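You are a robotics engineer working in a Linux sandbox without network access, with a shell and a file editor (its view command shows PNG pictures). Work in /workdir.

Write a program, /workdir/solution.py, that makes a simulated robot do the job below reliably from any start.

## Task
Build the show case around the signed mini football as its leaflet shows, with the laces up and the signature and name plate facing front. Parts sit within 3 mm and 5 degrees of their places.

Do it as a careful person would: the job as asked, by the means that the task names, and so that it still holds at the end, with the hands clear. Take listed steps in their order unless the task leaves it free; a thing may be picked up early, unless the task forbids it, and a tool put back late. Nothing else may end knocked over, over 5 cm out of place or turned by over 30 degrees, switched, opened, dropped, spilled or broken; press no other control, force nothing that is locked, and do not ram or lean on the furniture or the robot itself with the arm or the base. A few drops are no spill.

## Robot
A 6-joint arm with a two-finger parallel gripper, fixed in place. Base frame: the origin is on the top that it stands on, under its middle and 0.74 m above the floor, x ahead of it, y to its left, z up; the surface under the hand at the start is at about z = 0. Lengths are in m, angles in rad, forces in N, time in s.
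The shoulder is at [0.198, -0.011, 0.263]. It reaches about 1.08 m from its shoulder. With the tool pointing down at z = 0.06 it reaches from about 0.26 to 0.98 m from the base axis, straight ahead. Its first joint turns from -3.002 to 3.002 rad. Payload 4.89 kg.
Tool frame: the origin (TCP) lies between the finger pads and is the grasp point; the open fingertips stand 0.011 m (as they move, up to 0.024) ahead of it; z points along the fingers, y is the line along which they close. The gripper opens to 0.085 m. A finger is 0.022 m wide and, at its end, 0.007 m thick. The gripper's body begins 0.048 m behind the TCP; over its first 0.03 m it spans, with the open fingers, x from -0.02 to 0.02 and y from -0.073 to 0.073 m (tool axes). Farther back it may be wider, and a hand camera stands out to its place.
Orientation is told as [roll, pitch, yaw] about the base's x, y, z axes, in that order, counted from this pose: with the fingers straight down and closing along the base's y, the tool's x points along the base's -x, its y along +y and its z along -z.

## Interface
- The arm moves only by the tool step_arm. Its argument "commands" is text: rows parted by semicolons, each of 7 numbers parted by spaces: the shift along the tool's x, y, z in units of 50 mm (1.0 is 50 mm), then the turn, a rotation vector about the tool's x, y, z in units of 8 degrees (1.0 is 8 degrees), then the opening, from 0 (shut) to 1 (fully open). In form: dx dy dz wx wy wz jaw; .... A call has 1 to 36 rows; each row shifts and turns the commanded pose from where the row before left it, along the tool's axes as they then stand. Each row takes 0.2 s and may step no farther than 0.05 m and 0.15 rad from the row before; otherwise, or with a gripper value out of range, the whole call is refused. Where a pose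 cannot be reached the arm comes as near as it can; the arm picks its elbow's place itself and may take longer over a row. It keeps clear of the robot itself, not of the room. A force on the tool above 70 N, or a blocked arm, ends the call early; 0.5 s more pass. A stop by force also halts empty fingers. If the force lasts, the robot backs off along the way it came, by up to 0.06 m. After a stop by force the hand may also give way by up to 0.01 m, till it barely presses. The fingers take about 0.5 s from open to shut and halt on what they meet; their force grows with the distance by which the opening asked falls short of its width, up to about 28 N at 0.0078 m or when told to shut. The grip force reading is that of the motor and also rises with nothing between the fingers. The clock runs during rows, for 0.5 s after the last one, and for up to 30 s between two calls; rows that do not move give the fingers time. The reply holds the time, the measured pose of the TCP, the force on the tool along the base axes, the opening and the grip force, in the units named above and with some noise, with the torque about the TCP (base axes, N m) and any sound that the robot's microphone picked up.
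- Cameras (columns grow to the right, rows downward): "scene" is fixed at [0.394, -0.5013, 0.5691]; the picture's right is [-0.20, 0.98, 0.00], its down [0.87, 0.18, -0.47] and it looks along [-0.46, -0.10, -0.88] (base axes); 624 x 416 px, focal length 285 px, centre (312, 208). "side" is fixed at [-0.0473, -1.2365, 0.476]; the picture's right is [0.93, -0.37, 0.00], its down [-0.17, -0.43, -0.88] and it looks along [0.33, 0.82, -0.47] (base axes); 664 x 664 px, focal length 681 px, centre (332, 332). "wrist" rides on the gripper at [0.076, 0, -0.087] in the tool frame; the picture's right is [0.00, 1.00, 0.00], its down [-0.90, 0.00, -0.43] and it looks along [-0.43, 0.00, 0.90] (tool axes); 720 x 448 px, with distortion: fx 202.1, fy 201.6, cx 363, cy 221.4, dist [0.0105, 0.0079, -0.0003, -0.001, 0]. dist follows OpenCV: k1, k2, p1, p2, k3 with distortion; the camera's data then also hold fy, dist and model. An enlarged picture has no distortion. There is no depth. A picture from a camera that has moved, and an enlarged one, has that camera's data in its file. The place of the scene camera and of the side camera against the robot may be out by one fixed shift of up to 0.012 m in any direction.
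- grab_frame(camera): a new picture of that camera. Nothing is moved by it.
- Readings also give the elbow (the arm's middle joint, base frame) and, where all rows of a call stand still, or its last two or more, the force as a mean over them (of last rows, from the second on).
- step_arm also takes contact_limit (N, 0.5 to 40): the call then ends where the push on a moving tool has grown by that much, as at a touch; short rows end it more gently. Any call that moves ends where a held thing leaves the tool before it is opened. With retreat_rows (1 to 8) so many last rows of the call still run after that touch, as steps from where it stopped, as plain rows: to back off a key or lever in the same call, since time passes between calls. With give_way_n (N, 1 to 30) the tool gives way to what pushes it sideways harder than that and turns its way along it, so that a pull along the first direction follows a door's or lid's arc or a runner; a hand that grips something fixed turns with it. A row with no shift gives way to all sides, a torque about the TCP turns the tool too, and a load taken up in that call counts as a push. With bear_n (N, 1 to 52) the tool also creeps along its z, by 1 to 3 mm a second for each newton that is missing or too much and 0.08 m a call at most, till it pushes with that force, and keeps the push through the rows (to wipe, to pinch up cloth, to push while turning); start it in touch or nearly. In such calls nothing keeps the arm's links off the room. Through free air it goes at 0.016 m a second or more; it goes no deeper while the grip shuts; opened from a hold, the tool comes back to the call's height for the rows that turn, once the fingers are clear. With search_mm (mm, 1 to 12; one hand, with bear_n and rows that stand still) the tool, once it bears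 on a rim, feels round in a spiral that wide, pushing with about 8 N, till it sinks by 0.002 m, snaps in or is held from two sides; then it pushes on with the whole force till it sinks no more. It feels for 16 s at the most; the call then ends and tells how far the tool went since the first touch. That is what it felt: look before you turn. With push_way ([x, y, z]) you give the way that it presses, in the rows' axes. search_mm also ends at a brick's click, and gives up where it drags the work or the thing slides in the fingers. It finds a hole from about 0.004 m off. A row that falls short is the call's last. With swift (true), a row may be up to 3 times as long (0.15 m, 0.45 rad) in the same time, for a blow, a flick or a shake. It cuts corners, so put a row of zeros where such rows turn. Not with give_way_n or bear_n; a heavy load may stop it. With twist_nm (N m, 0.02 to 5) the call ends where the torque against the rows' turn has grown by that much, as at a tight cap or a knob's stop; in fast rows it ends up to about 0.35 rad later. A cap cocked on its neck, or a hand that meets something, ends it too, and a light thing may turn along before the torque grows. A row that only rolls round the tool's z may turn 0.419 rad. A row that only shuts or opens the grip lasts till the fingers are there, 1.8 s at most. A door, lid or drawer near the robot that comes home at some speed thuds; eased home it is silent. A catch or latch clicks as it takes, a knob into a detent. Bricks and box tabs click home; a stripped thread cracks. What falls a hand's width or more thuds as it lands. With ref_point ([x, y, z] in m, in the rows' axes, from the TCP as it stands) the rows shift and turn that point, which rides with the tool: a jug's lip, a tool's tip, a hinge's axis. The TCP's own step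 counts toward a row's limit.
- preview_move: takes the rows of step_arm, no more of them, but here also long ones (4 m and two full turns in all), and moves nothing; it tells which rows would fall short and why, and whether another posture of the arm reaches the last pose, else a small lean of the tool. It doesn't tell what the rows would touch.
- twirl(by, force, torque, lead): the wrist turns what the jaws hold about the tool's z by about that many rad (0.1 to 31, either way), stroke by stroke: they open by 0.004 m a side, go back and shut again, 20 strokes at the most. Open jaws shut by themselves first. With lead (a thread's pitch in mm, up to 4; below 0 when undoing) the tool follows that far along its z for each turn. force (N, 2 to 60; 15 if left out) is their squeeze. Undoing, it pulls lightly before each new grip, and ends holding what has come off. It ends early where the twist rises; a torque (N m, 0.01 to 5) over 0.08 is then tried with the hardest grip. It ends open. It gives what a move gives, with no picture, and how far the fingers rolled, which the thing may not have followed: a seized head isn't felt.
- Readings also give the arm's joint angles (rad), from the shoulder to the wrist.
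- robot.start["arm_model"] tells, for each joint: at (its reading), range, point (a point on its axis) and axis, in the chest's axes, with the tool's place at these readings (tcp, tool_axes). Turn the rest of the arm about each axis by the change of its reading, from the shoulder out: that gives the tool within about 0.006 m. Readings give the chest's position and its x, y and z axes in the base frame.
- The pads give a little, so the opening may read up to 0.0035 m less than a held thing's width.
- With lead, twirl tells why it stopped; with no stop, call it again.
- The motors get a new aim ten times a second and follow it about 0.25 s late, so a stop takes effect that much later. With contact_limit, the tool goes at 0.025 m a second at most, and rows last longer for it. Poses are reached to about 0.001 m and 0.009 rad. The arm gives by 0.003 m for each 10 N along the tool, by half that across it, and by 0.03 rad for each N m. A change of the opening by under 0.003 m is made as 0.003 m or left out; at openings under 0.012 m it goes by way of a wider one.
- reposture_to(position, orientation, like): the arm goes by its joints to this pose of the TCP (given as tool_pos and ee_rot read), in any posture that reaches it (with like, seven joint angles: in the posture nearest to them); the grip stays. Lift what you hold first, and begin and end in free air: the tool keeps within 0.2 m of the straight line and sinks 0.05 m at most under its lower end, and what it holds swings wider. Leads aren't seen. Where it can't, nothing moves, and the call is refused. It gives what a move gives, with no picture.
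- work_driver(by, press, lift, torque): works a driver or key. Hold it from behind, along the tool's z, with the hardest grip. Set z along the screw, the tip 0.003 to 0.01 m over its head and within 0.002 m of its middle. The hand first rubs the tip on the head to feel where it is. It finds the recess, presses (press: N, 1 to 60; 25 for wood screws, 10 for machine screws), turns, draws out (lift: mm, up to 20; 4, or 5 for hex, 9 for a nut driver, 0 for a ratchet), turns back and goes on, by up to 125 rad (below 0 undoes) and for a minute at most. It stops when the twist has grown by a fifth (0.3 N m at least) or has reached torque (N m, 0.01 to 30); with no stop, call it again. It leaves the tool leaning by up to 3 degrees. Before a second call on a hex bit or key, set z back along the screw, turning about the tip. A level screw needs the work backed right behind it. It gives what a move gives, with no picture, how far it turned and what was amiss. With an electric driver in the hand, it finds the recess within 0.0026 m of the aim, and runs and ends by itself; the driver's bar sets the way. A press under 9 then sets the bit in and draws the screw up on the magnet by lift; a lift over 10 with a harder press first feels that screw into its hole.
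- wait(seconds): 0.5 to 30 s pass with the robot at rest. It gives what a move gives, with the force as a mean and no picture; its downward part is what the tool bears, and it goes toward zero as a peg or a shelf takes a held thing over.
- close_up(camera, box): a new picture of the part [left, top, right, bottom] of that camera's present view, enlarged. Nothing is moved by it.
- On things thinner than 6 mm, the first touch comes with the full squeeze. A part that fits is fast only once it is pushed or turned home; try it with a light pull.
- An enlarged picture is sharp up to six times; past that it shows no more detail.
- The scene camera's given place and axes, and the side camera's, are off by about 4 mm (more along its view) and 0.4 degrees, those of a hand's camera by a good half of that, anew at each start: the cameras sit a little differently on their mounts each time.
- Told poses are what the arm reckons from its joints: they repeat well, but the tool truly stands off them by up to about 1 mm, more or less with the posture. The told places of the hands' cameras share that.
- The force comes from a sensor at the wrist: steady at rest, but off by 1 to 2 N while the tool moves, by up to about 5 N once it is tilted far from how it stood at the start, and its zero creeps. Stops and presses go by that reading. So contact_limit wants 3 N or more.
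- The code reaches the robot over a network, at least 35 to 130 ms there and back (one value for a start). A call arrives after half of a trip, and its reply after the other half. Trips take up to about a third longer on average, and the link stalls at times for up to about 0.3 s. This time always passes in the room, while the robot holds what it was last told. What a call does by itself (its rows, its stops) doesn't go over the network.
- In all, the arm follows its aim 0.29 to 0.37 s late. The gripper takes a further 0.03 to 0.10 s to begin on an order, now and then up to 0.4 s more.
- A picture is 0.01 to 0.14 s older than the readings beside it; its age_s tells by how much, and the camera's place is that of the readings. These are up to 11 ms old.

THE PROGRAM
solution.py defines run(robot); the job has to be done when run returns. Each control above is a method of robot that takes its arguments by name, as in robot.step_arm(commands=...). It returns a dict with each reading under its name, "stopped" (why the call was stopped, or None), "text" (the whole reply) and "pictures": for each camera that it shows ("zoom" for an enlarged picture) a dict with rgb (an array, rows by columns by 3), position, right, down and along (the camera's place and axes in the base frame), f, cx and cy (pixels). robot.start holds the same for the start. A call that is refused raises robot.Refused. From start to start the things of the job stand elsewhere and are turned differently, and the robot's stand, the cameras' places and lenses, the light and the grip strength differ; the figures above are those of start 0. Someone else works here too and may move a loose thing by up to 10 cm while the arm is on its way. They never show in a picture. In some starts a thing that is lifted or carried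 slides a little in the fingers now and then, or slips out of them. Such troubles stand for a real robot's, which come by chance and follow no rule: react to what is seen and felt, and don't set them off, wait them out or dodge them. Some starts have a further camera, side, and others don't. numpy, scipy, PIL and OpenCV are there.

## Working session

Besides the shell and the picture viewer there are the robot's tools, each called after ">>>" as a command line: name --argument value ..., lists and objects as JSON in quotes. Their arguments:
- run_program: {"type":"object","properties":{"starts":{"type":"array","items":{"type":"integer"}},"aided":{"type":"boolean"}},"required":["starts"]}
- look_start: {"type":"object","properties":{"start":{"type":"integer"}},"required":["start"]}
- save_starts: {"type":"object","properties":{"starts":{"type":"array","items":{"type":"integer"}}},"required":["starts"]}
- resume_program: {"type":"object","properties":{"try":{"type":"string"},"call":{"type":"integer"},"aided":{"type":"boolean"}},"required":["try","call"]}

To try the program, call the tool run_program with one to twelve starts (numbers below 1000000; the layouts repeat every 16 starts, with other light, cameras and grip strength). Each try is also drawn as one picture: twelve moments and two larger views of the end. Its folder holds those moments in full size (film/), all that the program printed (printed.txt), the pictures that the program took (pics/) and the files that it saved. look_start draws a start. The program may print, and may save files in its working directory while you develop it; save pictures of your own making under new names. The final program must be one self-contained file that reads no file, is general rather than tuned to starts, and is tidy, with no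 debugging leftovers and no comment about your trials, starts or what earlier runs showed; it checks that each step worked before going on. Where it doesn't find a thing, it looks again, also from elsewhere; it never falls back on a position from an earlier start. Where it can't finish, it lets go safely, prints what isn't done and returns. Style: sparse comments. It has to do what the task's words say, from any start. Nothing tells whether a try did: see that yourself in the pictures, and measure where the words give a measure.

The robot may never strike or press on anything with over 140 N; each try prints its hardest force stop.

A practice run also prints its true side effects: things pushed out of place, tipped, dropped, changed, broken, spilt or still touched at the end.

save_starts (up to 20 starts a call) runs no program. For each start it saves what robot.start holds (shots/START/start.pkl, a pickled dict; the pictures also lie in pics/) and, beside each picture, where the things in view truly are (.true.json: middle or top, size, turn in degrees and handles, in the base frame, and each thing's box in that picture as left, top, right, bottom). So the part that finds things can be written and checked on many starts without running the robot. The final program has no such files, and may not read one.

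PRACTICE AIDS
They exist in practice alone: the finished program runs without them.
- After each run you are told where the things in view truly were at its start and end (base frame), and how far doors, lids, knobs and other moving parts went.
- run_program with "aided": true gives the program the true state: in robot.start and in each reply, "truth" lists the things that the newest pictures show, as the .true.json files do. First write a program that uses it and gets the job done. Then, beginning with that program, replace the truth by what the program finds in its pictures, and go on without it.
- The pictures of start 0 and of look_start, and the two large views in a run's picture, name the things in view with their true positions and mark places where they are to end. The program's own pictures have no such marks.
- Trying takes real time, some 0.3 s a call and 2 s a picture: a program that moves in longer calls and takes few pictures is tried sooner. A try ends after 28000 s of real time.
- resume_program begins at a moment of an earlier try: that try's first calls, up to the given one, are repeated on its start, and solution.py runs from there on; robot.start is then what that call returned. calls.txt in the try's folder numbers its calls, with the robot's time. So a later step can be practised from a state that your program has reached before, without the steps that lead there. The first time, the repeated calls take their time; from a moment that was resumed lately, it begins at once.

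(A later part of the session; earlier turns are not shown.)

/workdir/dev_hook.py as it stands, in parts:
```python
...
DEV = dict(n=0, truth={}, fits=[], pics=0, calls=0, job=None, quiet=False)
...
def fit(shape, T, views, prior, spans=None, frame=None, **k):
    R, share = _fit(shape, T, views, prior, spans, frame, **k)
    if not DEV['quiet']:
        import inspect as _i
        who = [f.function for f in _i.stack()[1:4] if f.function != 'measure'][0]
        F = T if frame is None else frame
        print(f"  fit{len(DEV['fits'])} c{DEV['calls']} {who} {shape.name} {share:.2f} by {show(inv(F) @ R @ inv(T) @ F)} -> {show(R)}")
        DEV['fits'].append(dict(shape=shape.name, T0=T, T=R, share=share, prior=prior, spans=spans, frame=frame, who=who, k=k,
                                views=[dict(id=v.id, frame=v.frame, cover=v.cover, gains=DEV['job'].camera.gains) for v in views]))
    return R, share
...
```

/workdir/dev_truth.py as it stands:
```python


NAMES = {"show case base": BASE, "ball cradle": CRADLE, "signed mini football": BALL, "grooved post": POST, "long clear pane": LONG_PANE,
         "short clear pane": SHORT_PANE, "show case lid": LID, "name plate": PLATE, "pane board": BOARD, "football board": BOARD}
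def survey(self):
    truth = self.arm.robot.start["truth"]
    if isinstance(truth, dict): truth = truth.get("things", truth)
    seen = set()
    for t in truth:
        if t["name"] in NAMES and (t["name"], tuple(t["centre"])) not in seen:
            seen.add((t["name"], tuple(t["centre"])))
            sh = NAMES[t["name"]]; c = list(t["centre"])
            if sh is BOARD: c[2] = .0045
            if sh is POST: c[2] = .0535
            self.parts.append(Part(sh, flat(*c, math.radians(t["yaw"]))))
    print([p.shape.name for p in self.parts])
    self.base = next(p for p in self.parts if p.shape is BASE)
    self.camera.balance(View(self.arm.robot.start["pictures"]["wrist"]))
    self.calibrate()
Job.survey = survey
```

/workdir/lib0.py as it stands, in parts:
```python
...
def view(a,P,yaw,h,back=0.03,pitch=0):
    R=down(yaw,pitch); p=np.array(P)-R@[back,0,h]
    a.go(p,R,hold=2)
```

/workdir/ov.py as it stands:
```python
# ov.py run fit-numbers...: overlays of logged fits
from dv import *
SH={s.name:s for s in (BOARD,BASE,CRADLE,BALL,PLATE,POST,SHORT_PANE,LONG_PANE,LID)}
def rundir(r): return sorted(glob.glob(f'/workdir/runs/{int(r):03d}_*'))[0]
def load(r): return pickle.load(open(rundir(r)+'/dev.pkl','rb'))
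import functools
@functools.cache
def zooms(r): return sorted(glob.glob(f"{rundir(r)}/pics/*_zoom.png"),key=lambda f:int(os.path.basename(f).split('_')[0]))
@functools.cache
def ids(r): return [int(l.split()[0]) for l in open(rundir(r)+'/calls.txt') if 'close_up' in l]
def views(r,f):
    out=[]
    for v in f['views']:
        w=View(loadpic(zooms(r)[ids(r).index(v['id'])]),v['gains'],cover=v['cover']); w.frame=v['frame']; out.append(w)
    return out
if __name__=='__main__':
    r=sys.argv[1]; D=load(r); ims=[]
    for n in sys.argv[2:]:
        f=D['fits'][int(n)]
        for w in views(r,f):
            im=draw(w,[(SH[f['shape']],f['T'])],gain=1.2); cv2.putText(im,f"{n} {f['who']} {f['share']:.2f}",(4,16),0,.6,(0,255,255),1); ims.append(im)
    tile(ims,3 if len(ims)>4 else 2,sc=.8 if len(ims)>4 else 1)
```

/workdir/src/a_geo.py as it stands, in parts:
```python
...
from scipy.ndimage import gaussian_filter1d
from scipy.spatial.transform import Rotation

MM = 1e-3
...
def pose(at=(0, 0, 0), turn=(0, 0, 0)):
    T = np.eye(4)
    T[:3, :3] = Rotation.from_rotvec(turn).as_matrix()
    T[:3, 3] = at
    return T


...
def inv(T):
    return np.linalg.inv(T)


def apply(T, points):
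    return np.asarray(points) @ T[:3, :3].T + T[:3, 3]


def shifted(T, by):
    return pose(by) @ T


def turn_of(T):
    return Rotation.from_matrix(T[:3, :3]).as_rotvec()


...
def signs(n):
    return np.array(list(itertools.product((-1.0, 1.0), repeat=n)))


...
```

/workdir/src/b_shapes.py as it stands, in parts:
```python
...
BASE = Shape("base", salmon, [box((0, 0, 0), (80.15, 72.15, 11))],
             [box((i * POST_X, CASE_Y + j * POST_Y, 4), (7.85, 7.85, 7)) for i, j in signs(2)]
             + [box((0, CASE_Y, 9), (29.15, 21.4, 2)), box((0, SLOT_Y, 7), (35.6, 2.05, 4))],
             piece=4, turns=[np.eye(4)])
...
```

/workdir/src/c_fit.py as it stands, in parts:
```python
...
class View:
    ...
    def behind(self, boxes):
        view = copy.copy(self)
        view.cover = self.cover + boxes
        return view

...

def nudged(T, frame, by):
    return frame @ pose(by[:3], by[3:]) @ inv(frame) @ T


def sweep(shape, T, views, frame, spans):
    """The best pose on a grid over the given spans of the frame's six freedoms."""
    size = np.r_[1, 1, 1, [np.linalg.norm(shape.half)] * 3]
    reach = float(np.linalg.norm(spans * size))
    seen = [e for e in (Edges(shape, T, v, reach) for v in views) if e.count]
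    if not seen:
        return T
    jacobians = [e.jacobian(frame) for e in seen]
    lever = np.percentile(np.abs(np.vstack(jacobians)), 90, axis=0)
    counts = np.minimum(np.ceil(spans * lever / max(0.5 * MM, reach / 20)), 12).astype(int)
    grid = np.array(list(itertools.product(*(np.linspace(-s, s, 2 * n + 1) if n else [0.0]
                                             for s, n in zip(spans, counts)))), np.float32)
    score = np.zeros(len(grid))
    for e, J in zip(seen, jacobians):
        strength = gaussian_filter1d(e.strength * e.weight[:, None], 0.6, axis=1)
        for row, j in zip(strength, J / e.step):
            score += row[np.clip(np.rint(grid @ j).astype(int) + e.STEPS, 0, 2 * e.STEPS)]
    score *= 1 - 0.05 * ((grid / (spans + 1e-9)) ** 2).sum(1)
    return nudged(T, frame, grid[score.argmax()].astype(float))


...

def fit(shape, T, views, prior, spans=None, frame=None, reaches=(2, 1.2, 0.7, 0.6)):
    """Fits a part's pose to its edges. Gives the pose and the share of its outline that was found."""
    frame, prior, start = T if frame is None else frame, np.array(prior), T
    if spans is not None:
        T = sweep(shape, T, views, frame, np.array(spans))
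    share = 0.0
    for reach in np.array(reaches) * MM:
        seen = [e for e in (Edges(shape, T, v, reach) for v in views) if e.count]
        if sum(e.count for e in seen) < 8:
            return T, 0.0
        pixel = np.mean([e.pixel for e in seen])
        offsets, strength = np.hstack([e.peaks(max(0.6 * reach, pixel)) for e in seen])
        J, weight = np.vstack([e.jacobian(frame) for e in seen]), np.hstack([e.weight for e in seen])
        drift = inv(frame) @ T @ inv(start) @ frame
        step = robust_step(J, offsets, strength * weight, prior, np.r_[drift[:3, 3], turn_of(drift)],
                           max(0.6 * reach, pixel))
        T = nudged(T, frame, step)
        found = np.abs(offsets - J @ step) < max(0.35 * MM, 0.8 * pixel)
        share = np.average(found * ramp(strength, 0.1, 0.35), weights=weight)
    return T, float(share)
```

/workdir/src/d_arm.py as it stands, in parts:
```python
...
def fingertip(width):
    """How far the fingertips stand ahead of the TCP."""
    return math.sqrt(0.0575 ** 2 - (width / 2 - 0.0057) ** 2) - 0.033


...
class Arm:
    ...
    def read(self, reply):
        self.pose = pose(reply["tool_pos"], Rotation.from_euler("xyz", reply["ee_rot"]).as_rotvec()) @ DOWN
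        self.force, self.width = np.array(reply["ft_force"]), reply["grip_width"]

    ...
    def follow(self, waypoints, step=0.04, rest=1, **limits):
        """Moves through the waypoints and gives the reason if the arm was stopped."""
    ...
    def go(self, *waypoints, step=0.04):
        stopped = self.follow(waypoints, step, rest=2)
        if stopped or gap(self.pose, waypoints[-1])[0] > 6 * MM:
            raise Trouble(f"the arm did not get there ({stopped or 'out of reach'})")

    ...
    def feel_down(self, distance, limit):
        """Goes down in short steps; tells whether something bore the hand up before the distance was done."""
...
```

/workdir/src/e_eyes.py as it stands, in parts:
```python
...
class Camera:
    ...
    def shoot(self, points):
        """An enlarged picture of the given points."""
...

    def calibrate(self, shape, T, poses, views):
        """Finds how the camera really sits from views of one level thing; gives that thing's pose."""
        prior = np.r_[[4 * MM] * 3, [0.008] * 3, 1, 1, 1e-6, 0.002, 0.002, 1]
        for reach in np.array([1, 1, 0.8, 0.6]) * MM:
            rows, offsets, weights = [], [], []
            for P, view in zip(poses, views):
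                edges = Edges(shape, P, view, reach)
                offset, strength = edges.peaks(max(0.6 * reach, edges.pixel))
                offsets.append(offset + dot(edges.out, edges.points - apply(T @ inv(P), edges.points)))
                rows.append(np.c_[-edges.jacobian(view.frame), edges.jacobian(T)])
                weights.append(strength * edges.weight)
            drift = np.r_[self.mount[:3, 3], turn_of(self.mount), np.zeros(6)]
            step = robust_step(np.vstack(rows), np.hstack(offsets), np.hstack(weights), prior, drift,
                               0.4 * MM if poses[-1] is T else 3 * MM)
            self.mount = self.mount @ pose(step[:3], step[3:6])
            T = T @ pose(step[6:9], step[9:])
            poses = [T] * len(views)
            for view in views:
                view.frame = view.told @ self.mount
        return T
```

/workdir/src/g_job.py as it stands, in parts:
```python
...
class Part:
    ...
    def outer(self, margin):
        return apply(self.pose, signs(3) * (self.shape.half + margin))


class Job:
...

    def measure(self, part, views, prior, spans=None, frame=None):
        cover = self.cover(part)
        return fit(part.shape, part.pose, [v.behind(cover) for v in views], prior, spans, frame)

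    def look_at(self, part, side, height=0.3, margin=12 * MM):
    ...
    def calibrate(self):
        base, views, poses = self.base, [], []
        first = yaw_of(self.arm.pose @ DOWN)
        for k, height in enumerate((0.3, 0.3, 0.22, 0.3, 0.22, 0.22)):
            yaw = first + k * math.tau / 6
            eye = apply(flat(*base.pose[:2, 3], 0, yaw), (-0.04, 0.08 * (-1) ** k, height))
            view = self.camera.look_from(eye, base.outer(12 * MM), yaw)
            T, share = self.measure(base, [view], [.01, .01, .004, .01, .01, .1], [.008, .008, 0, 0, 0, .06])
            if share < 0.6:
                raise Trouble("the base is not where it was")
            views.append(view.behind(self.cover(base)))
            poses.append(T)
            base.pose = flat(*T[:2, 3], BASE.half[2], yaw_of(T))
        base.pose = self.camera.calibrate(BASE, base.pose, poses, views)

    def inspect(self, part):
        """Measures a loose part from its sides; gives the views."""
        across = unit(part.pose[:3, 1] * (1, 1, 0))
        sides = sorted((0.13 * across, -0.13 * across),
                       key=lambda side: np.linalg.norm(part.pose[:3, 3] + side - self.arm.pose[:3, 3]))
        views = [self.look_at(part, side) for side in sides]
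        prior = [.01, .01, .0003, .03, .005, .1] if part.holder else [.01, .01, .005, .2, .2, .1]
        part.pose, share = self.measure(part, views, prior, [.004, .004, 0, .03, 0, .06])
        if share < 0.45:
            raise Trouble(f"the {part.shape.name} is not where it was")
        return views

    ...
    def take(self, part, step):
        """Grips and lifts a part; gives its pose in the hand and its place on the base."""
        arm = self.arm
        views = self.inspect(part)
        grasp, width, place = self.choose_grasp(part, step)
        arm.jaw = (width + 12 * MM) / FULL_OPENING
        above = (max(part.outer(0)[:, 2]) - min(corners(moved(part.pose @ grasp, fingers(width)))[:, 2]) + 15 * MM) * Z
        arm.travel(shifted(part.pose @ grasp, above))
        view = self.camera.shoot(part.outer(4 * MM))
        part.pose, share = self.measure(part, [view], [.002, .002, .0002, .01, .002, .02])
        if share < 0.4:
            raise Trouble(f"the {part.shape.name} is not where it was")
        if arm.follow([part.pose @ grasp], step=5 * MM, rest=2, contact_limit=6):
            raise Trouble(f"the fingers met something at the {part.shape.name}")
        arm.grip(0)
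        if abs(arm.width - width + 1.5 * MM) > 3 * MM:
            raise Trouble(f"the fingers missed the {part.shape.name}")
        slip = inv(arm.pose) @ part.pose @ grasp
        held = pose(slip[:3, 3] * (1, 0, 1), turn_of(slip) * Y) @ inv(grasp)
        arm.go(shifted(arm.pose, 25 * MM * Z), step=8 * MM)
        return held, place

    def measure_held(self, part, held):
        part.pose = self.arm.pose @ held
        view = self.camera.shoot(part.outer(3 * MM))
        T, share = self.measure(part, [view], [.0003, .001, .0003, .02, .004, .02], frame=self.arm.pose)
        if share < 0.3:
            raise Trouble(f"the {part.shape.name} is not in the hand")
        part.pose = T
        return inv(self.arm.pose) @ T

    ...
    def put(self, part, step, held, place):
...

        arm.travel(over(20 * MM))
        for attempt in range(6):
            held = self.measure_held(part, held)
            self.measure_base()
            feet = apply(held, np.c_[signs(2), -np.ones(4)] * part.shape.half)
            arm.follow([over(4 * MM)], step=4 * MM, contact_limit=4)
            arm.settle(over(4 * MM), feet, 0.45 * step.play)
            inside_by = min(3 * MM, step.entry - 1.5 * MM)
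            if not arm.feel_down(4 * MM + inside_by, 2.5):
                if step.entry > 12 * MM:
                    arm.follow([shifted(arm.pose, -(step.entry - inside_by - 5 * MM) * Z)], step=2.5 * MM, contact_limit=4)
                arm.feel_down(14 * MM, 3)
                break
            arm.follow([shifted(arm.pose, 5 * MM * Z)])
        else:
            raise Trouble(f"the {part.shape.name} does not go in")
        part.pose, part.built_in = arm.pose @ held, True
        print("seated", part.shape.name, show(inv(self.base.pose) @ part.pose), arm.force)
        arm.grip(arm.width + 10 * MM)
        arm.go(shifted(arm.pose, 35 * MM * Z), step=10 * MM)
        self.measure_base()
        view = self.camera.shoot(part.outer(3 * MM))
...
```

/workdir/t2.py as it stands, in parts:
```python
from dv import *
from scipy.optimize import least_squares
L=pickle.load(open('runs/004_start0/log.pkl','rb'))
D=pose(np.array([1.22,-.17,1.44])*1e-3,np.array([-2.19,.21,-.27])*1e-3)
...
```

```bash
cd /workdir && python3 - <<'EOF'
s=open('src/e_eyes.py').read()
i=s.index("    def calibrate(")
s=s[:i]+'''    def calibrate(self, T, poses, views):
        """Finds how the camera really sits from poses of one level thing; gives that thing's true pose."""
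        noise = np.r_[[0.3 * MM] * 3, 0.0015, 0.0015, 0.0005]
        prior = np.r_[[3 * MM] * 3, [0.003] * 3, 1, 1, 1e-5, 0.002, 0.002, 1]

        def misfit(p):
            mount, thing = pose(p[:3], p[3:6]), T @ pose(p[6:9], p[9:])
            errors = [inv(thing) @ view.told @ mount @ inv(view.frame) @ P for P, view in zip(poses, views)]
            return np.hstack([np.r_[E[:3, 3], turn_of(E)] / noise for E in errors] + [p / prior])

        p = least_squares(misfit, np.zeros(12), loss="soft_l1", f_scale=2, x_scale=MM).x
        self.mount = pose(p[:3], p[3:6])
        return T @ pose(p[6:9], p[9:])
'''
open('src/e_eyes.py','w').write(s)
s=open('src/a_geo.py').read()
s=s.replace("from scipy.spatial","from scipy.optimize import least_squares\nfrom scipy.spatial")
open('src/a_geo.py','w').write(s)
s=open('src/c_fit.py').read()
s=s.replace('''    size = np.r_[1, 1, 1, [np.linalg.norm(shape.half)] * 3]
    reach = float(np.linalg.norm(spans * size))
''','''    ends = apply(inv(frame) @ T, signs(3) * shape.half)
    size = np.r_[1, 1, 1, [np.linalg.norm(np.cross(ends, axis), axis=1).max() for axis in (X, Y, Z)]]
    reach = float(np.linalg.norm(spans * size))
''')
s=s.replace("found = np.abs(offsets - J @ step) < max(0.35 * MM, 0.8 * pixel)","found = np.abs(offsets - J @ step) < max(0.6 * reach, 0.8 * pixel)")
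s=s.replace("reaches=(2, 1.2, 0.7, 0.6)):","reaches=FINE):").replace("def nudged(","FINE, ROUGH = (2, 1.2, 0.7, 0.6), (3, 2, 1.5, 1.3)\n\n\ndef nudged(")
open('src/c_fit.py','w').write(s)

s=open('src/g_job.py').read()
s=s.replace('''    def measure(self, part, views, prior, spans=None, frame=None):
        cover = self.cover(part)
        return fit(part.shape, part.pose, [v.behind(cover) for v in views], prior, spans, frame)
''','''    def measure(self, part, views, *args, **options):
        cover = self.cover(part)
        return fit(part.shape, part.pose, [v.behind(cover) for v in views], *args, **options)
''')
s=s.replace("[.008, .008, 0, 0, 0, .06])\n            if share < 0.6","[.006, .006, .004, 0, 0, .04])\n            if share < 0.6")
s=s.replace("views.append(view.behind(self.cover(base)))","views.append(view)")
s=s.replace("self.camera.calibrate(BASE, base.pose, poses, views)","self.camera.calibrate(base.pose, poses, views)")
s=s.replace("prior, [.004, .004, 0, .03, 0, .06])","prior, [.004, .004, 0, .03, 0, .06], reaches=ROUGH)")
s=s.replace("part.pose, share = self.measure(part, [view], [.002, .002, .0002, .01, .002, .02])","part.pose, share = self.measure(part, [view], [.002, .002, .0005, .01, .005, .02])")
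s=s.replace('''        T, share = self.measure(part, [view], [.0003, .001, .0003, .02, .004, .02], frame=self.arm.pose)
''','''        pads = self.arm.pose @ pose((fingertip(self.arm.width) - 8 * MM) * Z)
        T, share = self.measure(part, [view], [.0004, .001, .004, .02, .05, .02], [0, .001, .009, 0, .08, 0], pads)
''')
s=s.replace("view = self.camera.shoot(part.outer(3 * MM))\n        pads","view = self.camera.shoot(part.outer(8 * MM))\n        pads")
i=s.index("            inside_by = min("); j=s.index("            arm.follow([shifted(arm.pose, 5 * MM * Z)])")
s=s[:i]+'''            blocked = arm.feel_down(7 * MM, 2.5)
            if not blocked and step.entry > 10 * MM:
                blocked = arm.follow([shifted(arm.pose, (7 * MM - step.entry) * Z)], step=2.5 * MM, contact_limit=4)
            if not blocked:
                arm.feel_down(14 * MM, 3)
            short = (arm.pose @ held)[2, 3] - (self.base.pose @ place)[2, 3]
            if short < 2.5 * MM:
                break
'''+s[j:].replace("arm.follow([shifted(arm.pose, 5 * MM * Z)])","arm.go(shifted(arm.pose, max(step.entry + 8 * MM - short, 5 * MM) * Z), step=8 * MM)")
open('src/g_job.py','w').write(s)

s=open('dev_hook.py').read()
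s=s.replace("""        DEV['fits'].append(""","""        tr = [t for t in DEV['truth'].get(DEV['calls'], []) if 'centre' in t and np.linalg.norm(np.array(t['centre']) - R[:3, 3]) < .02 and shape.name.split()[-1] in t['name']]
        if tr and who != 'calibrate' and shape is not BASE: print('       truth', np.round(np.array(tr[0]['centre']) * 1e3), tr[0]['yaw'], 'tilt', tr[0].get('tilt'))
        DEV['fits'].append(""")
open('dev_hook.py','w').write(s)
EOF
python3 - <<'EOF'
import pickle
D=pickle.load(open('/workdir/runs/011_start0/dev.pkl','rb'))
for k in (28,33,39,52): print(k,[(t['name'],t['centre'],t.get('tilt')) for t in D['truth'][k] if 'cradle' in t['name']],[l[2]['tool_pos'] for l in D['log'] if l[0]<k][-1])
for l in D['log']:
    if 28<l[0]<36: print(l[0],l[2])
EOF
./mk.sh dev_truth.py dev_hook.py
```

```text
28 [('ball cradle', [0.234, -0.335, 0.017], 0)] [0.2332, -0.3356, 0.0603]
33 [('ball cradle', [0.214, -0.513, 0.046], 0)] [0.2141, -0.5125, 0.0697]
39 [('ball cradle', [0.215, -0.513, 0.032], 1)] [0.2151, -0.5128, 0.0555]
52 [('ball cradle', [0.216, -0.513, 0.033], 1)] [0.2162, -0.513, 0.0565]
29 {'clock': 41.3, 'tool_pos': [0.234, -0.3348, 0.0354], 'ee_rot': [-0.002, -0.002, -0.269], 'ft_force': [0.3, 0.2, 0.3], 'torque': [-0.03, 0.05, 0.01], 'grip_width': 0.0692, 'gripper_force': 0.1, 'stopped': None, 'joint angles': [-1.456, 0.38, 0.0, 2.519, 2.902, 1.571, -1.185]}
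30 {'clock': 42.8, 'tool_pos': [0.234, -0.3348, 0.0354], 'ee_rot': [-0.003, -0.002, -0.269], 'ft_force': [0.4, 0.4, 0.1], 'torque': [-0.06, 0.08, 0.01], 'grip_width': 0.0568, 'gripper_force': 27.9, 'stopped': None, 'joint angles': [-1.456, 0.38, 0.0, 2.519, 2.902, 1.571, -1.185]}
31 {'clock': 44.8, 'tool_pos': [0.2341, -0.3346, 0.0597], 'ee_rot': [-0.002, -0.002, -0.269], 'ft_force': [0.3, 0.4, -0.6], 'torque': [-0.05, 0.05, -0.02], 'grip_width': 0.0568, 'gripper_force': 27.2, 'stopped': None, 'joint angles': [-1.456, 0.286, 0.0, 2.513, 2.801, 1.571, -1.185]}
32 {'clock': 48.6, 'tool_pos': [0.2141, -0.5125, 0.0697], 'ee_rot': [-0.002, 0.007, -0.009], 'ft_force': [0.4, 0.1, -0.3], 'torque': [-0.01, 0.06, 0.01], 'grip_width': 0.0568, 'gripper_force': 27.9, 'stopped': None, 'joint angles': [-1.529, 0.492, 0.0, 2.063, 2.555, 1.578, -1.52]}
35 {'clock': 50.9, 'tool_pos': [0.2153, -0.5131, 0.0531], 'ee_rot': [-0.009, -0.003, -0.011], 'ft_force': [0.0, 0.5, -0.3], 'torque': [-0.06, 0.0, 0.01], 'grip_width': 0.0568, 'gripper_force': 27.0, 'stopped': None, 'joint angles': [-1.532, 0.529, 0.0, 2.07, 2.608, 1.567, -1.522]}
926 solution.py
```

>>> run_program --starts '[0]' --aided true

```text
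start 0: the program ran to its end; ended at 606 s after 484 calls; force stops 0; side effects: case pane1 is still touched; picture: runs/012_start0/film.png
truly, at the start (base frame, m): show case base middle [0.204, -0.512, 0.011], turned -91.0 degrees; ball cradle middle [0.234, -0.335, 0.017], turned -105.0 degrees; signed mini football middle [0.367, -0.329, 0.035], turned -90.0 degrees; grooved post middle [0.225, -0.785, 0.054], turned -90.0 degrees; grooved post middle [0.225, -0.847, 0.054], turned -90.0 degrees; grooved post middle [0.325, -0.785, 0.054], turned -90.0 degrees; grooved post middle [0.325, -0.847, 0.054], turned -90.0 degrees; long clear pane middle [0.364, -0.683, 0.046], turned -90.0 degrees; short clear pane middle [0.19, -0.683, 0.046], turned -90.0 degrees; short clear pane middle [0.306, -0.683, 0.046], turned -90.0 degrees; long clear pane middle [0.248, -0.683, 0.046], turned -90.0 degrees; show case lid middle [0.243, -0.203, 0.025], turned -90.0 degrees; name plate middle [0.365, -0.194, 0.022], turned -90.0 degrees; pane board middle [0.275, -0.745, 0.012], turned -90.0 degrees; leaflet middle [0.55, -0.51, 0.133], turned -95.0 degrees
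truly, at the end (base frame, m): show case base middle [0.204, -0.512, 0.011], turned -91.0 degrees; ball cradle middle [0.214, -0.512, 0.025], turned -91.0 degrees; signed mini football middle [0.214, -0.513, 0.054], turned -91.0 degrees; grooved post middle [0.17, -0.45, 0.053], turned -93.0 degrees; grooved post middle [0.168, -0.574, 0.053], turned -90.0 degrees; grooved post middle [0.26, -0.451, 0.053], turned -90.0 degrees; grooved post middle [0.258, -0.574, 0.053], turned -90.0 degrees; long clear pane middle [0.364, -0.683, 0.046], turned -90.0 degrees; short clear pane middle [0.216, -0.451, 0.135], turned 0.0 degrees; short clear pane middle [0.306, -0.683, 0.046], turned -90.0 degrees; long clear pane middle [0.248, -0.683, 0.046], turned -90.0 degrees; show case lid middle [0.243, -0.203, 0.025], turned -90.0 degrees; name plate middle [0.144, -0.512, 0.027], turned -91.0 degrees; football board middle [0.295, -0.254, 0.009], turned -90.0 degrees; pane board middle [0.275, -0.745, 0.012], turned -90.0 degrees; leaflet middle [0.55, -0.51, 0.133], turned -95.0 degrees
 0.21 tilt [-0.3  5.   2.2]
  feel c446 7.0 -> False went 7.6 [(0.1, 0.3, -0.4), (0.1, 0.4, -0.6), (0.3, 0.2, -0.5), (0.0, 0.3, -0.8)]
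  feel c449 14.0 -> True went 1.0 [(0.9, 0.0, -0.2), (0.4, 0.4, 2.2), (1.3, 0.4, 4.5)]
  fit68 c451 measure_held short pane 0.70 by [ 0.   -0.01  0.36] [-0.03 -0.01  0.02] -> [ 214.99 -450.59  138.55] [-0.01 -0.21 -0.7 ]
       truth [ 216. -451.  136.] -1.0 tilt 0
  fit69 c452 measure_base base 0.98 by [-0.13  0.08 -0.1 ] [ 0.    0.   -0.03] -> [ 203.81 -512.57   11.01] [ -0.08  -0.06 -90.59]
  settle 3 calls, off [-0.1  -0.08 -0.98] max 0.23 tilt [-0.9  3.2  3. ]
  feel c462 7.0 -> False went 6.6 [(0.5, 0.3, -0.7), (0.8, 0.3, -0.6), (0.4, 0.1, -0.3), (0.4, 0.3, 0.2)]
  STOP 463 stopped in row 27: the force on the tool changed by as much as was asked; the commanded pose now lies on the row's line, as far along as the tool got [0.5, 0.2, 0.0] [0.2141, -0.4507, 0.1119]
  TEXT 463 stopped in row 27: the force on the tool changed by as much as was asked; the commanded pose now lies on the row's line, as far along as the tool got
  fit70 c465 measure_held short pane 0.69 by [0.02 0.09 1.  ] [-0.1   0.15  0.17] -> [ 214.91 -450.65  139.64] [ 0.09  0.05 -0.93]
       truth [ 215. -451.  133.] -1.0 tilt 1
  fit71 c466 measure_base base 0.98 by [ 0.02  0.11 -0.06] [-0.   -0.    0.01] -> [ 203.92 -512.59   10.95] [ -0.08  -0.06 -90.58]
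  settle 9 calls, off [-0.19 -0.05 -0.33] max 0.23 tilt [-2.7  0.5 -1.8]
  feel c482 7.0 -> False went 7.1 [(0.3, 0.4, -0.2), (0.4, 0.4, -0.4), (0.3, 0.1, -0.5), (0.6, 0.1, -0.3)]
  STOP 483 stopped in row 27: the force on the tool changed by as much as was asked; the commanded pose now lies on the row's line, as far along as the tool got [0.2, 0.0, 0.3] [0.2144, -0.4508, 0.1117]
  TEXT 483 stopped in row 27: the force on the tool changed by as much as was asked; the commanded pose now lies on the row's line, as far along as the tool got
Traceback (most recent call last):
  File "solution.py", line 922, in run
    try: _run(Spy(robot))
         ~~~~^^^^^^^^^^^^
  File "solution.py", line 842, in run
    Job(robot).build()
    ~~~~~~~~~~~~~~~~^^
  File "solution.py", line 836, in build
    self.put(part, step, *self.take(part, step))
    ~~~~~~~~^^^^^^^^^^^^^^^^^^^^^^^^^^^^^^^^^^^^
  File "solution.py", line 821, in put
    raise Trouble(f"the {part.shape.name} does not go in")
<run_path>.Trouble: the short pane does not go in
mount [1.32 0.66 1.69] [ 0.06  0.03 -0.1 ] gains [0.88 0.88 0.94] calls 484
```

```bash
cd /workdir; grep -v "measure_base\|calibrate\|TEXT" runs/012_start0/printed.txt | cut -c1-170 | sed 's/  */ /g' | head -135
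```

```text
['base', 'cradle', 'football', 'post', 'post', 'post', 'post', 'long pane', 'short pane', 'short pane', 'long pane', 'lid', 'name plate', 'board']
 fit6 c25 inspect cradle 0.87 by [-0.09 -0.3 0.09] [ 0.04 -0.01 -0.21] -> [ 233.74 -334.84 17.09] [ 0.04 -0.01 -105.21]
 truth [ 234. -335. 17.] -105.0 tilt 0
 fit7 c28 take cradle 1.00 by [-0.18 0.44 0.01] [ 0.12 -0.02 0.03] -> [ 234.2 -334.78 17.1 ] [ 0.16 -0.03 -105.18]
 truth [ 234. -335. 17.] -105.0 tilt 0
 grip c30 0.0 -> 56.8 27.9 [0.7 0.1 0.1] tool [ 233.5 -334.6 35.6] [ -0.11 -0.11 -15.3 ] t 43.2
 fit8 c33 measure_held cradle 1.00 by [-0.12 -0.12 0.12] [ 0.03 -0.35 0.17] -> [ 214.08 -513.18 49.59] [ 0.52 -0.15 -90.85]
 truth [ 214. -513. 49.] -91.0 tilt 0
 settle 10 calls, off [-0.03 0.02 -0.31] max 0.13 tilt [ 1.5 -2.6 2.6]
 feel c51 7.0 -> False went 6.9 [(0.1, -0.1, -0.1), (0.0, -0.1, -0.4), (0.4, -0.5, -0.3), (0.1, 0.1, -0.4)]
 feel c53 14.0 -> True went 2.1 [(0.1, 0.1, -0.4), (-0.1, -0.2, 0.1), (-0.3, 1.0, 2.8)]
seated cradle [-0.13 9.82 13.69] [-0.03 -0.09 -0.15] [-0.3 1. 2.8]
 grip c54 66.8 -> 67.2 0.1 [0.4 0. 0.4] tool [ 213.5 -512.1 42.7] [-0.11 0.52 -0.57] t 73.9
 fit11 c57 put cradle 0.98 by [ 0.1 -0.58 0.56] [-0.16 0.1 0.11] -> [ 213.6 -512.27 25.74] [ -0.27 -0.05 -90.63]
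 truth [ 214. -512. 25.] -91.0 tilt 0
left cradle [-0. 9.22 14.3 ] [-0.19 0.01 -0.05] 0.9837527519327764
 fit12 c63 inspect football 0.83 by [ 0.79 -0.38 0.55] [-0.11 -0.02 0.18] -> [ 366.62 -329.79 35.55] [ -0.11 -0.02 -89.82]
 truth [ 367. -329. 35.] -90.0 tilt 0
 fit13 c66 take football 0.60 by [ 0.37 0.39 -0.02] [-0. 0.07 0.05] -> [ 367.02 -330.16 35.53] [ -0.11 0.04 -89.77]
 truth [ 367. -329. 35.] -90.0 tilt 0
 grip c68 0.0 -> 51.6 27.7 [0. 0.2 0.3] tool [ 367.1 -330.2 44.8] [ -0.11 -0.29 -89.84] t 91.4
 fit14 c71 measure_held football 0.63 by [ 0.15 0.07 -0.39] [0.01 0.14 0. ] -> [ 214.02 -511.82 79.02] [ -0.29 0.19 -90.7 ]
 truth [ 214. -511. 78.] -91.0 tilt 0
 settle 0 calls, off [-0.07 0.19 0.05] max 0.28 tilt [-4.4 -3.7 1.8]
 feel c79 7.0 -> False went 7.2 [(0.3, -0.1, -0.2), (0.5, 0.0, -0.1), (0.4, 0.1, -0.4), (0.4, -0.3, -0.2)]
 feel c81 14.0 -> True went 0.8 [(0.4, -0.3, -0.2), (0.6, 0.4, 0.7), (0.3, 1.3, 5.4)]
seated football [ 0.82 10.04 43.45] [-0.16 0.25 -0.1 ] [0.3 1.3 5.4]
 grip c82 61.6 -> 61.6 0.1 [0.5 0.5 0. ] tool [ 214.4 -513.8 63.7] [ -0.23 -0.29 -90.7 ] t 109.3
 fit17 c85 put football 0.69 by [-0.19 -0.05 0.38] [-0. 0.43 -0.04] -> [ 214.29 -513.43 55.2 ] [ -0.24 0.62 -90.75]
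 truth [ 214. -513. 54.] -91.0 tilt 0
left football [ 0.69 10.16 43.82] [-0.16 0.68 -0.16] 0.6890646110665121
 fit18 c91 inspect name plate 0.85 by [ 0.98 0.1 -1.27] [-0.42 0.04 0.1 ] -> [ 365.1 -194.98 20.73] [ -0.42 0.04 -89.9 ]
 truth [ 365. -194. 22.] -90.0 tilt 0
 fit19 c94 take name plate 0.43 by [-0.18 0.38 -0.02] [-0.04 -0. 0.02] -> [ 365.48 -194.8 20.71] [ -0.45 0.04 -89.88]
 truth [ 365. -194. 22.] -90.0 tilt 0
 grip c96 0.0 -> 2.8 23.2 [0. 0.2 0.1] tool [ 365.7 -194.5 45.8] [ -0.4 0. -90.07] t 125.5
 fit20 c99 measure_held name plate 0.46 by [0.01 0.54 1.69] [ 0.15 -0.15 -0.5 ] -> [ 145.41 -511.91 52.92] [ -0.15 -0.28 -90.08]
 truth [ 145. -511. 56.] -91.0 tilt 0
 settle 2 calls, off [-0.23 0.03 0.43] max 0.24 tilt [ 2.8 -1.3 0.2]
 feel c109 7.0 -> False went 7.3 [(0.2, 0.0, -0.2), (0.2, 0.3, -0.1), (0.1, 0.2, -0.6), (0.5, 0.2, 0.1)]
 feel c117 14.0 -> True went 8.8 [(0.5, 0.1, -0.5), (0.4, 0.3, -0.5), (0.5, -0.1, 1.0), (0.5, 0.2, 3.8)]
seated name plate [ -0.18 -59.81 12.33] [-0.07 -0.16 -0.01] [0.5 0.2 3.8]
 grip c118 12.8 -> 12.8 0.0 [ 0. -0.1 -0.2] tool [ 143.7 -511. 48.5] [ -0.11 0.29 -91.1 ] t 152.1
 fit23 c121 put name plate 0.46 by [-0.04 -0.11 -0.19] [-0.08 -0.05 -0.17] -> [ 144.5 -511.94 23.52] [ -0.23 -0.27 -90.77]
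 truth [ 144. -512. 27.] -91.0 tilt 0
left name plate [ -0.36 -59.72 12.09] [-0.15 -0.21 -0.19] 0.4569699823520883
 fit24 c127 inspect post 0.84 by [0.33 0.31 0.5 ] [0.08 0.07 0.3 ] -> [ 225.31 -785.33 54. ] [ 0.08 0.07 -89.7 ]
 truth [ 225. -785. 54.] -90.0 tilt 0
 fit25 c130 take post 0.76 by [ 0.28 -0.36 -0.07] [-0.23 -0.02 -0.08] -> [ 224.95 -785.61 53.93] [ -0.15 0.06 -89.78]
 truth [ 225. -785. 54.] -90.0 tilt 0
 grip c132 0.0 -> 14.8 28.1 [0.2 0.4 0.2] tool [ 225. -786.1 97.9] [ -0.11 -0.29 -89.78] t 169.1
 fit26 c135 measure_held post 0.75 by [-0.1 0.34 -0.85] [ 0.1 0.25 -0. ] -> [ 168.51 -450.1 88.28] [ -0.22 0.42 -90.3 ]
 truth [ 168. -450. 86.] -90.0 tilt 0
 settle 4 calls, off [-0.1 0.03 -0.11] max 0.13 tilt [-1.3 -0.4 -2.2]
 feel c147 7.0 -> False went 7.1 [(0.4, 0.2, -0.6), (0.2, 0.4, -0.6), (0.6, 0.2, -1.1), (0.3, 0.4, -0.7)]
 feel c150 14.0 -> True went 0.8 [(0.3, 0.0, 0.0), (0.5, 0.0, 1.5), (0.5, 0.9, 6.2)]
 fit28 c152 measure_held post 0.70 by [-0.19 -0.01 -3.56] [0.09 1.34 0.11] -> [ 169.85 -450.14 76.16] [ -0.19 1.36 -90.63]
 truth [ 170. -450. 70.] -91.0 tilt 0
 STOP 154 stopped in row 3: the force on the tool changed by as much as was asked; the commanded pose now lies on the row's line, as far along as the tool got [0.5, -0.3
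 settle 14 calls, off [-0.04 0.18 -1.5 ] max 0.21 tilt [3.3 2.1 3.1]
 feel c169 7.0 -> True went 0.1 [(0.8, 0.7, -0.4), (0.9, 1.6, 4.7)]
 fit30 c171 measure_held post 0.65 by [ 0.09 -0.5 7.86] [-0.44 -3.19 0.13] -> [ 169.29 -451.94 65.32] [ 0.5 -3.43 -90.93]
 truth [ 169. -451. 70.] -91.0 tilt 3
 settle 18 calls, off [0.32 0.07 0.3 ] max 0.35 tilt [-2.1 -1.2 1.9]
 feel c197 7.0 -> False went 7.8 [(0.1, 0.6, -1.0), (0.3, 0.0, -0.9), (0.4, 0.1, -1.0), (0.4, -0.1, -0.8)]
 feel c205 14.0 -> True went 8.0 [(1.0, 0.4, -0.6), (0.4, 0.2, -0.1), (0.1, -0.5, -0.2), (0.1, 0.8, 3.0)]
seated post [-62.03 -35.27 36.3 ] [-0.07 0.12 -0.05] [0.1 0.8 3. ]
 grip c206 24.8 -> 25.2 0.1 [ 0.5 0.5 -0.1] tool [ 170.2 -451.5 94.2] [ -0.4 1.32 -90.41] t 259.1
 fit33 c209 put post 0.79 by [-0.98 0.01 -0.36] [ 0.07 -0.59 -0.12] -> [ 169.72 -449.47 47.23] [ -0.07 -0.53 -90.74]
 truth [ 170. -449. 53.] -91.0 tilt 0
left post [-63.03 -35.07 35.95] [ 0.01 -0.47 -0.2 ] 0.7877010138350515
 fit34 c219 inspect post 0.82 by [ 0.43 -0.43 0.59] [-0.69 -0.03 -2.35] -> [ 324.57 -785.43 54.09] [ -0.69 -0.03 -92.35]
 truth [ 325. -785. 54.] -90.0 tilt 0
 fit35 c222 take post 0.84 by [ 0.14 0.67 -0.19] [ 0.4 -0.06 1.41] -> [ 325.24 -785.59 53.89] [ -0.3 -0.07 -90.94]
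 truth [ 325. -785. 54.] -90.0 tilt 0
 grip c224 0.0 -> 15.2 27.6 [ 0.7 0.5 -0.1] tool [ 324.9 -786.4 98.2] [ -0.4 -0.23 -90.7 ] t 277.1
 fit36 c227 measure_held post 0.75 by [0.24 0.11 5.61] [ 0.02 -1.8 -0.13] -> [ 260.3 -451.8 80.87] [ 0.09 -1.93 -90.68]
 truth [ 260. -451. 86.] -90.0 tilt 0
 settle 1 calls, off [-0.08 0.02 0.03] max 0.13 tilt [-0.4 1.1 4.2]
 feel c236 7.0 -> False went 6.8 [(0.2, 0.3, -0.6), (-0.1, 0.1, -0.8), (-0.2, -0.2, -0.7), (0.2, 0.0, -0.9)]
 STOP 237 stopped in row 4: the force on the tool changed by as much as was asked; the commanded pose now lies on the row's line, as far along as the tool got [0.1, 0.4,
 fit38 c239 measure_held post 0.75 by [ 0.15 0.01 -0.44] [ 0. -0.05 -0.03] -> [ 259.13 -451.44 74.75] [ -0.02 -0.08 -90.65]
 truth [ 259. -450. 80.] -90.0 tilt 2
 settle 0 calls, off [0.03 0.14 0.26] max 0.17 tilt [0.4 1.1 3.6]
 feel c247 7.0 -> False went 6.8 [(-0.1, 0.1, -0.9), (0.1, 0.6, -1.2), (0.1, 0.8, -0.8), (0.3, 0.5, -0.6)]
 STOP 248 stopped in row 3: the force on the tool changed by as much as was asked; the commanded pose now lies on the row's line, as far along as the tool got [0.8, 0.4,
 fit40 c250 measure_held post 0.77 by [ 0.1 0.21 -0.43] [0.04 0.01 0.03] -> [ 259.51 -451.25 74.28] [ -0.06 -0.08 -90.68]
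 truth [ 259. -450. 79.] -90.0 tilt 2
 settle 4 calls, off [0.08 0.08 0.26] max 0.13 tilt [0.3 0.4 1.1]
 feel c262 7.0 -> False went 7.8 [(0.2, 0.2, -0.6), (0.2, -0.1, -0.8), (-0.1, 0.3, -0.8), (1.0, 0.3, -0.4)]
 STOP 263 stopped in row 3: the force on the tool changed by as much as was asked; the commanded pose now lies on the row's line, as far along as the tool got [0.3, 0.4,
 fit42 c265 measure_held post 0.76 by [0.12 0.03 0.11] [ 0.04 0.14 -0.09] -> [ 259.82 -451.55 74.17] [ -0.09 0.07 -90.58]
 truth [ 260. -451. 79.] -91.0 tilt 2
 settle 17 calls, off [-0.17 -0.1 -0.37] max 0.21 tilt [ 0.8 -0.2 -0.8]
 feel c290 7.0 -> False went 7.1 [(-0.5, 0.1, -0.1), (0.1, 0.1, -0.4), (0.1, 0.2, -0.4), (0.1, 0.3, -0.3)]
 feel c298 14.0 -> True went 6.8 [(0.8, -1.5, -0.3), (0.1, 0.0, -0.4), (0.5, -1.6, 2.7), (0.4, 0.5, 5.8)]
seated post [-61.79 54.99 37.12] [-0.01 -0.16 0.05] [0.4 0.5 5.8]
 grip c299 24.8 -> 25.2 0.0 [0.2 0.5 0.1] tool [ 259.3 -453.8 97.2] [ 0. 1.32 -90.58] t 361.8
 fit45 c302 put post 0.87 by [-0.19 -0.18 2.13] [ 0. 1.35 -0.07] -> [ 259.44 -451.7 50.19] [ -0.09 1.13 -90.43]
 truth [ 259. -450. 53.] -91.0 tilt 0
left post [-61.86 54.99 39.25] [-0.01 1.19 0.19] 0.8738525244077616
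 fit46 c316 inspect post 0.88 by [ 0.64 -0.18 0.51] [ 0.03 0.01 -0.26] -> [ 224.82 -847.64 54.01] [ 0.03 0.01 -90.26]
 truth [ 225. -847. 54.] -90.0 tilt 0
 fit47 c319 take post 0.76 by [-0.01 0.04 -0.07] [0.08 0.02 0.3 ] -> [ 224.86 -847.62 53.94] [ 0.11 0.03 -89.96]
 truth [ 225. -847. 54.] -90.0 tilt 0
 grip c321 0.0 -> 14.8 27.8 [0.3 1. 0.6] tool [ 224.7 -847.8 98.9] [ 0. 0. 179.91] t 381.5
 fit48 c324 measure_held post 0.79 by [-0.16 0.93 0.68] [ 0.54 -0.02 0.32] -> [ 166.07 -575.16 86.76] [ 0.21 0.54 -90.93]
 truth [ 167. -574. 87.] -91.0 tilt 0
 settle 3 calls, off [-0.07 -0.1 -0.14] max 0.14 tilt [-1.4 0.1 -1.4]
 feel c335 7.0 -> False went 6.9 [(0.4, 0.1, -0.3), (0.7, 0.5, -0.5), (0.2, 0.3, -0.3), (0.2, 0.1, -0.4)]
 feel c340 14.0 -> True went 2.7 [(0.2, 1.4, 0.2), (0.1, 0.7, -0.1), (0.2, 0.7, 1.1), (-0.1, 0.7, 4.9)]
seated post [ 62.52 -35.12 41.26] [0. 0.19 0.08] [-0.1 0.7 4.9]
 grip c341 24.8 -> 25.2 0.0 [-0.1 0.1 -0.3] tool [ 168.2 -573.5 98. ] [ 0.52 -0.17 179.79] t 406.7
 fit51 c344 put post 0.97 by [ 0.01 -0.16 0.09] [0.41 0.03 0.12] -> [ 167.88 -574.59 52.46] [ 0.33 0.16 -90.41]
 truth [ 168. -574. 53.] -90.0 tilt 0
left post [ 62.66 -35.42 41.35] [0.41 0.22 0.23] 0.9660808481168232
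 fit52 c351 inspect post 0.90 by [ 0.67 -0.5 0.26] [ 0.03 -0.04 -0.09] -> [ 324.5 -847.67 53.76] [ 0.03 -0.04 -90.09]
 truth [ 325. -847. 54.] -90.0 tilt 0
 fit53 c354 take post 0.72 by [ 0.24 0.12 -0.05] [0.06 0.05 0.18] -> [ 324.61 -847.91 53.71] [ 0.08 0.01 -89.91]
 truth [ 325. -847. 54.] -90.0 tilt 0
 grip c356 0.0 -> 14.8 27.7 [0.3 0.3 0.2] tool [ 324.7 -847.2 98.9] [ 0. -0.29 179.91] t 424.1
 fit54 c359 measure_held post 0.75 by [-0.13 1.16 -0. ] [ 0.23 -0.16 0.24] -> [ 257.59 -576.14 86.71] [ 0.04 0.23 -90.85]
 truth [ 258. -575. 87.] -91.0 tilt 0
 settle 6 calls, off [-0.07 0.17 0.13] max 0.20 tilt [-2. 1.2 -1.7]
 feel c373 7.0 -> False went 7.0 [(0.4, 0.4, -0.2), (0.2, 0.5, -0.5), (0.4, 0.3, -0.7), (0.4, 0.5, -0.3)]
 feel c377 14.0 -> True went 3.0 [(0.4, 0.2, -0.6), (0.3, 0.3, -0.8), (0.4, 0.2, -0.4), (0.1, 0.8, 2.6)]
seated post [62.17 54.42 41.63] [0.07 0.12 0.1 ] [0.1 0.8 2.6]
 grip c378 24.8 -> 25.2 0.1 [ 0.7 0.6 -0.1] tool [ 257.9 -573.8 96.7] [ 0.17 -0.23 -179.91] t 452.3
 fit57 c381 put post 0.98 by [ 0.2 0.05 -0.06] [ 0.22 -0. 0.15] -> [ 257.7 -575.38 52.55] [ 0.21 0.05 -90. ]
 truth [ 258. -574. 53.] -90.0 tilt 0
left post [62.2 55.56 41.69] [0.29 0.11 0.7 ] 0.9766636308598869
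 fit58 c387 inspect short pane 0.74 by [ 0.45 -1.26 1.38] [-2.61 0.14 0.1 ] -> [ 188.74 -683.45 47.38] [ -2.61 0.14 -89.9 ]
 truth [ 190. -683. 46.] -90.0 tilt 2
 fit59 c390 take short pane 0.82 by [-1.43 0.9 -0.13] [ 0.36 0. -0.08] -> [ 189.63 -682.01 47.22] [ -2.25 0.13 -89.98]
 truth [ 190. -683. 46.] -90.0 tilt 2
```

```bash
cd /workdir && grep -v "measure_base\|calibrate\|TEXT" runs/012_start0/printed.txt | cut -c1-150 | sed 's/  */ /g' | sed -n '136,165p'; python3 ov.py 12 19 20 25 26 28 36 48 59 60
```

```text
 grip c392 0.0 -> 2.8 22.7 [ 0.6 0.7 -0.3] tool [ 190.8 -682. 86.4] [ -2.52 0.11 -89.9 ] t 468.1
 fit60 c395 measure_held short pane 0.71 by [ 0.02 -0.26 1.38] [-0.04 1.19 -0.43] -> [ 212.95 -450.86 152.02] [-0.14 0.98 -0.49]
 truth [ 214. -451. 146.] -1.0 tilt 0
 settle 0 calls, off [ 0.2 0.04 -0.43] max 0.23 tilt [-1.6 -2.7 -1.5]
 feel c403 7.0 -> False went 6.6 [(0.1, 0.8, 0.0), (-0.1, 0.3, -0.1), (0.0, 0.1, -0.5), (0.1, -0.1, -0.2)]
 STOP 404 stopped in row 28: the force on the tool changed by as much as was asked; the commanded pose now lies on the row's line, as far along as th
 fit62 c406 measure_held short pane 0.71 by [-0.02 0.11 0.87] [-0. -0.45 0.17] -> [ 214.9 -450.33 140.45] [ 0.03 -0.22 -0.65]
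 truth [ 216. -450. 135.] -1.0 tilt 0
 settle 0 calls, off [ 0.05 0.09 -0.57] max 0.14 tilt [ 0.3 -2.8 1. ]
 feel c414 7.0 -> False went 6.8 [(0.4, 0.1, -0.7), (0.2, 0.2, -0.4), (0.0, 0.4, -0.4), (0.2, 0.3, -0.4)]
 STOP 415 stopped in row 28: the force on the tool changed by as much as was asked; the commanded pose now lies on the row's line, as far along as th
 fit64 c417 measure_held short pane 0.77 by [ 0. -0.24 1.36] [-0.04 -0.02 -0.01] -> [ 214.48 -450.34 139.29] [-0.04 0.22 -0.65]
 truth [ 215. -450. 135.] -1.0 tilt 0
 settle 9 calls, off [0.15 0.01 0.65] max 0.17 tilt [-0.3 -2.5 1.7]
 feel c434 7.0 -> False went 7.8 [(0.0, 0.4, -0.5), (-0.1, 0.4, -0.5), (-0.3, 0.5, -0.3), (0.3, 0.3, -0.8)]
 feel c436 14.0 -> True went 0.0 [(0.1, 0.5, 0.5), (0.1, 1.0, 6.3)]
 fit66 c438 measure_held short pane 0.71 by [0.01 0.15 1.18] [-0.01 -0.43 0.04] -> [ 215.68 -450.29 137.81] [-0.04 -0.21 -0.69]
 truth [ 216. -450. 135.] -1.0 tilt 0
 settle 0 calls, off [-0.04 0.11 0.28] max 0.21 tilt [-0.3 5. 2.2]
 feel c446 7.0 -> False went 7.6 [(0.1, 0.3, -0.4), (0.1, 0.4, -0.6), (0.3, 0.2, -0.5), (0.0, 0.3, -0.8)]
 feel c449 14.0 -> True went 1.0 [(0.9, 0.0, -0.2), (0.4, 0.4, 2.2), (1.3, 0.4, 4.5)]
 fit68 c451 measure_held short pane 0.70 by [ 0. -0.01 0.36] [-0.03 -0.01 0.02] -> [ 214.99 -450.59 138.55] [-0.01 -0.21 -0.7 ]
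 truth [ 216. -451. 136.] -1.0 tilt 0
 settle 3 calls, off [-0.1 -0.08 -0.98] max 0.23 tilt [-0.9 3.2 3. ]
 feel c462 7.0 -> False went 6.6 [(0.5, 0.3, -0.7), (0.8, 0.3, -0.6), (0.4, 0.1, -0.3), (0.4, 0.3, 0.2)]
 STOP 463 stopped in row 27: the force on the tool changed by as much as was asked; the commanded pose now lies on the row's line, as far along as th
 fit70 c465 measure_held short pane 0.69 by [0.02 0.09 1. ] [-0.1 0.15 0.17] -> [ 214.91 -450.65 139.64] [ 0.09 0.05 -0.93]
 truth [ 215. -451. 133.] -1.0 tilt 1
 settle 9 calls, off [-0.19 -0.05 -0.33] max 0.23 tilt [-2.7 0.5 -1.8]
 feel c482 7.0 -> False went 7.1 [(0.3, 0.4, -0.2), (0.4, 0.4, -0.4), (0.3, 0.1, -0.5), (0.6, 0.1, -0.3)]
```

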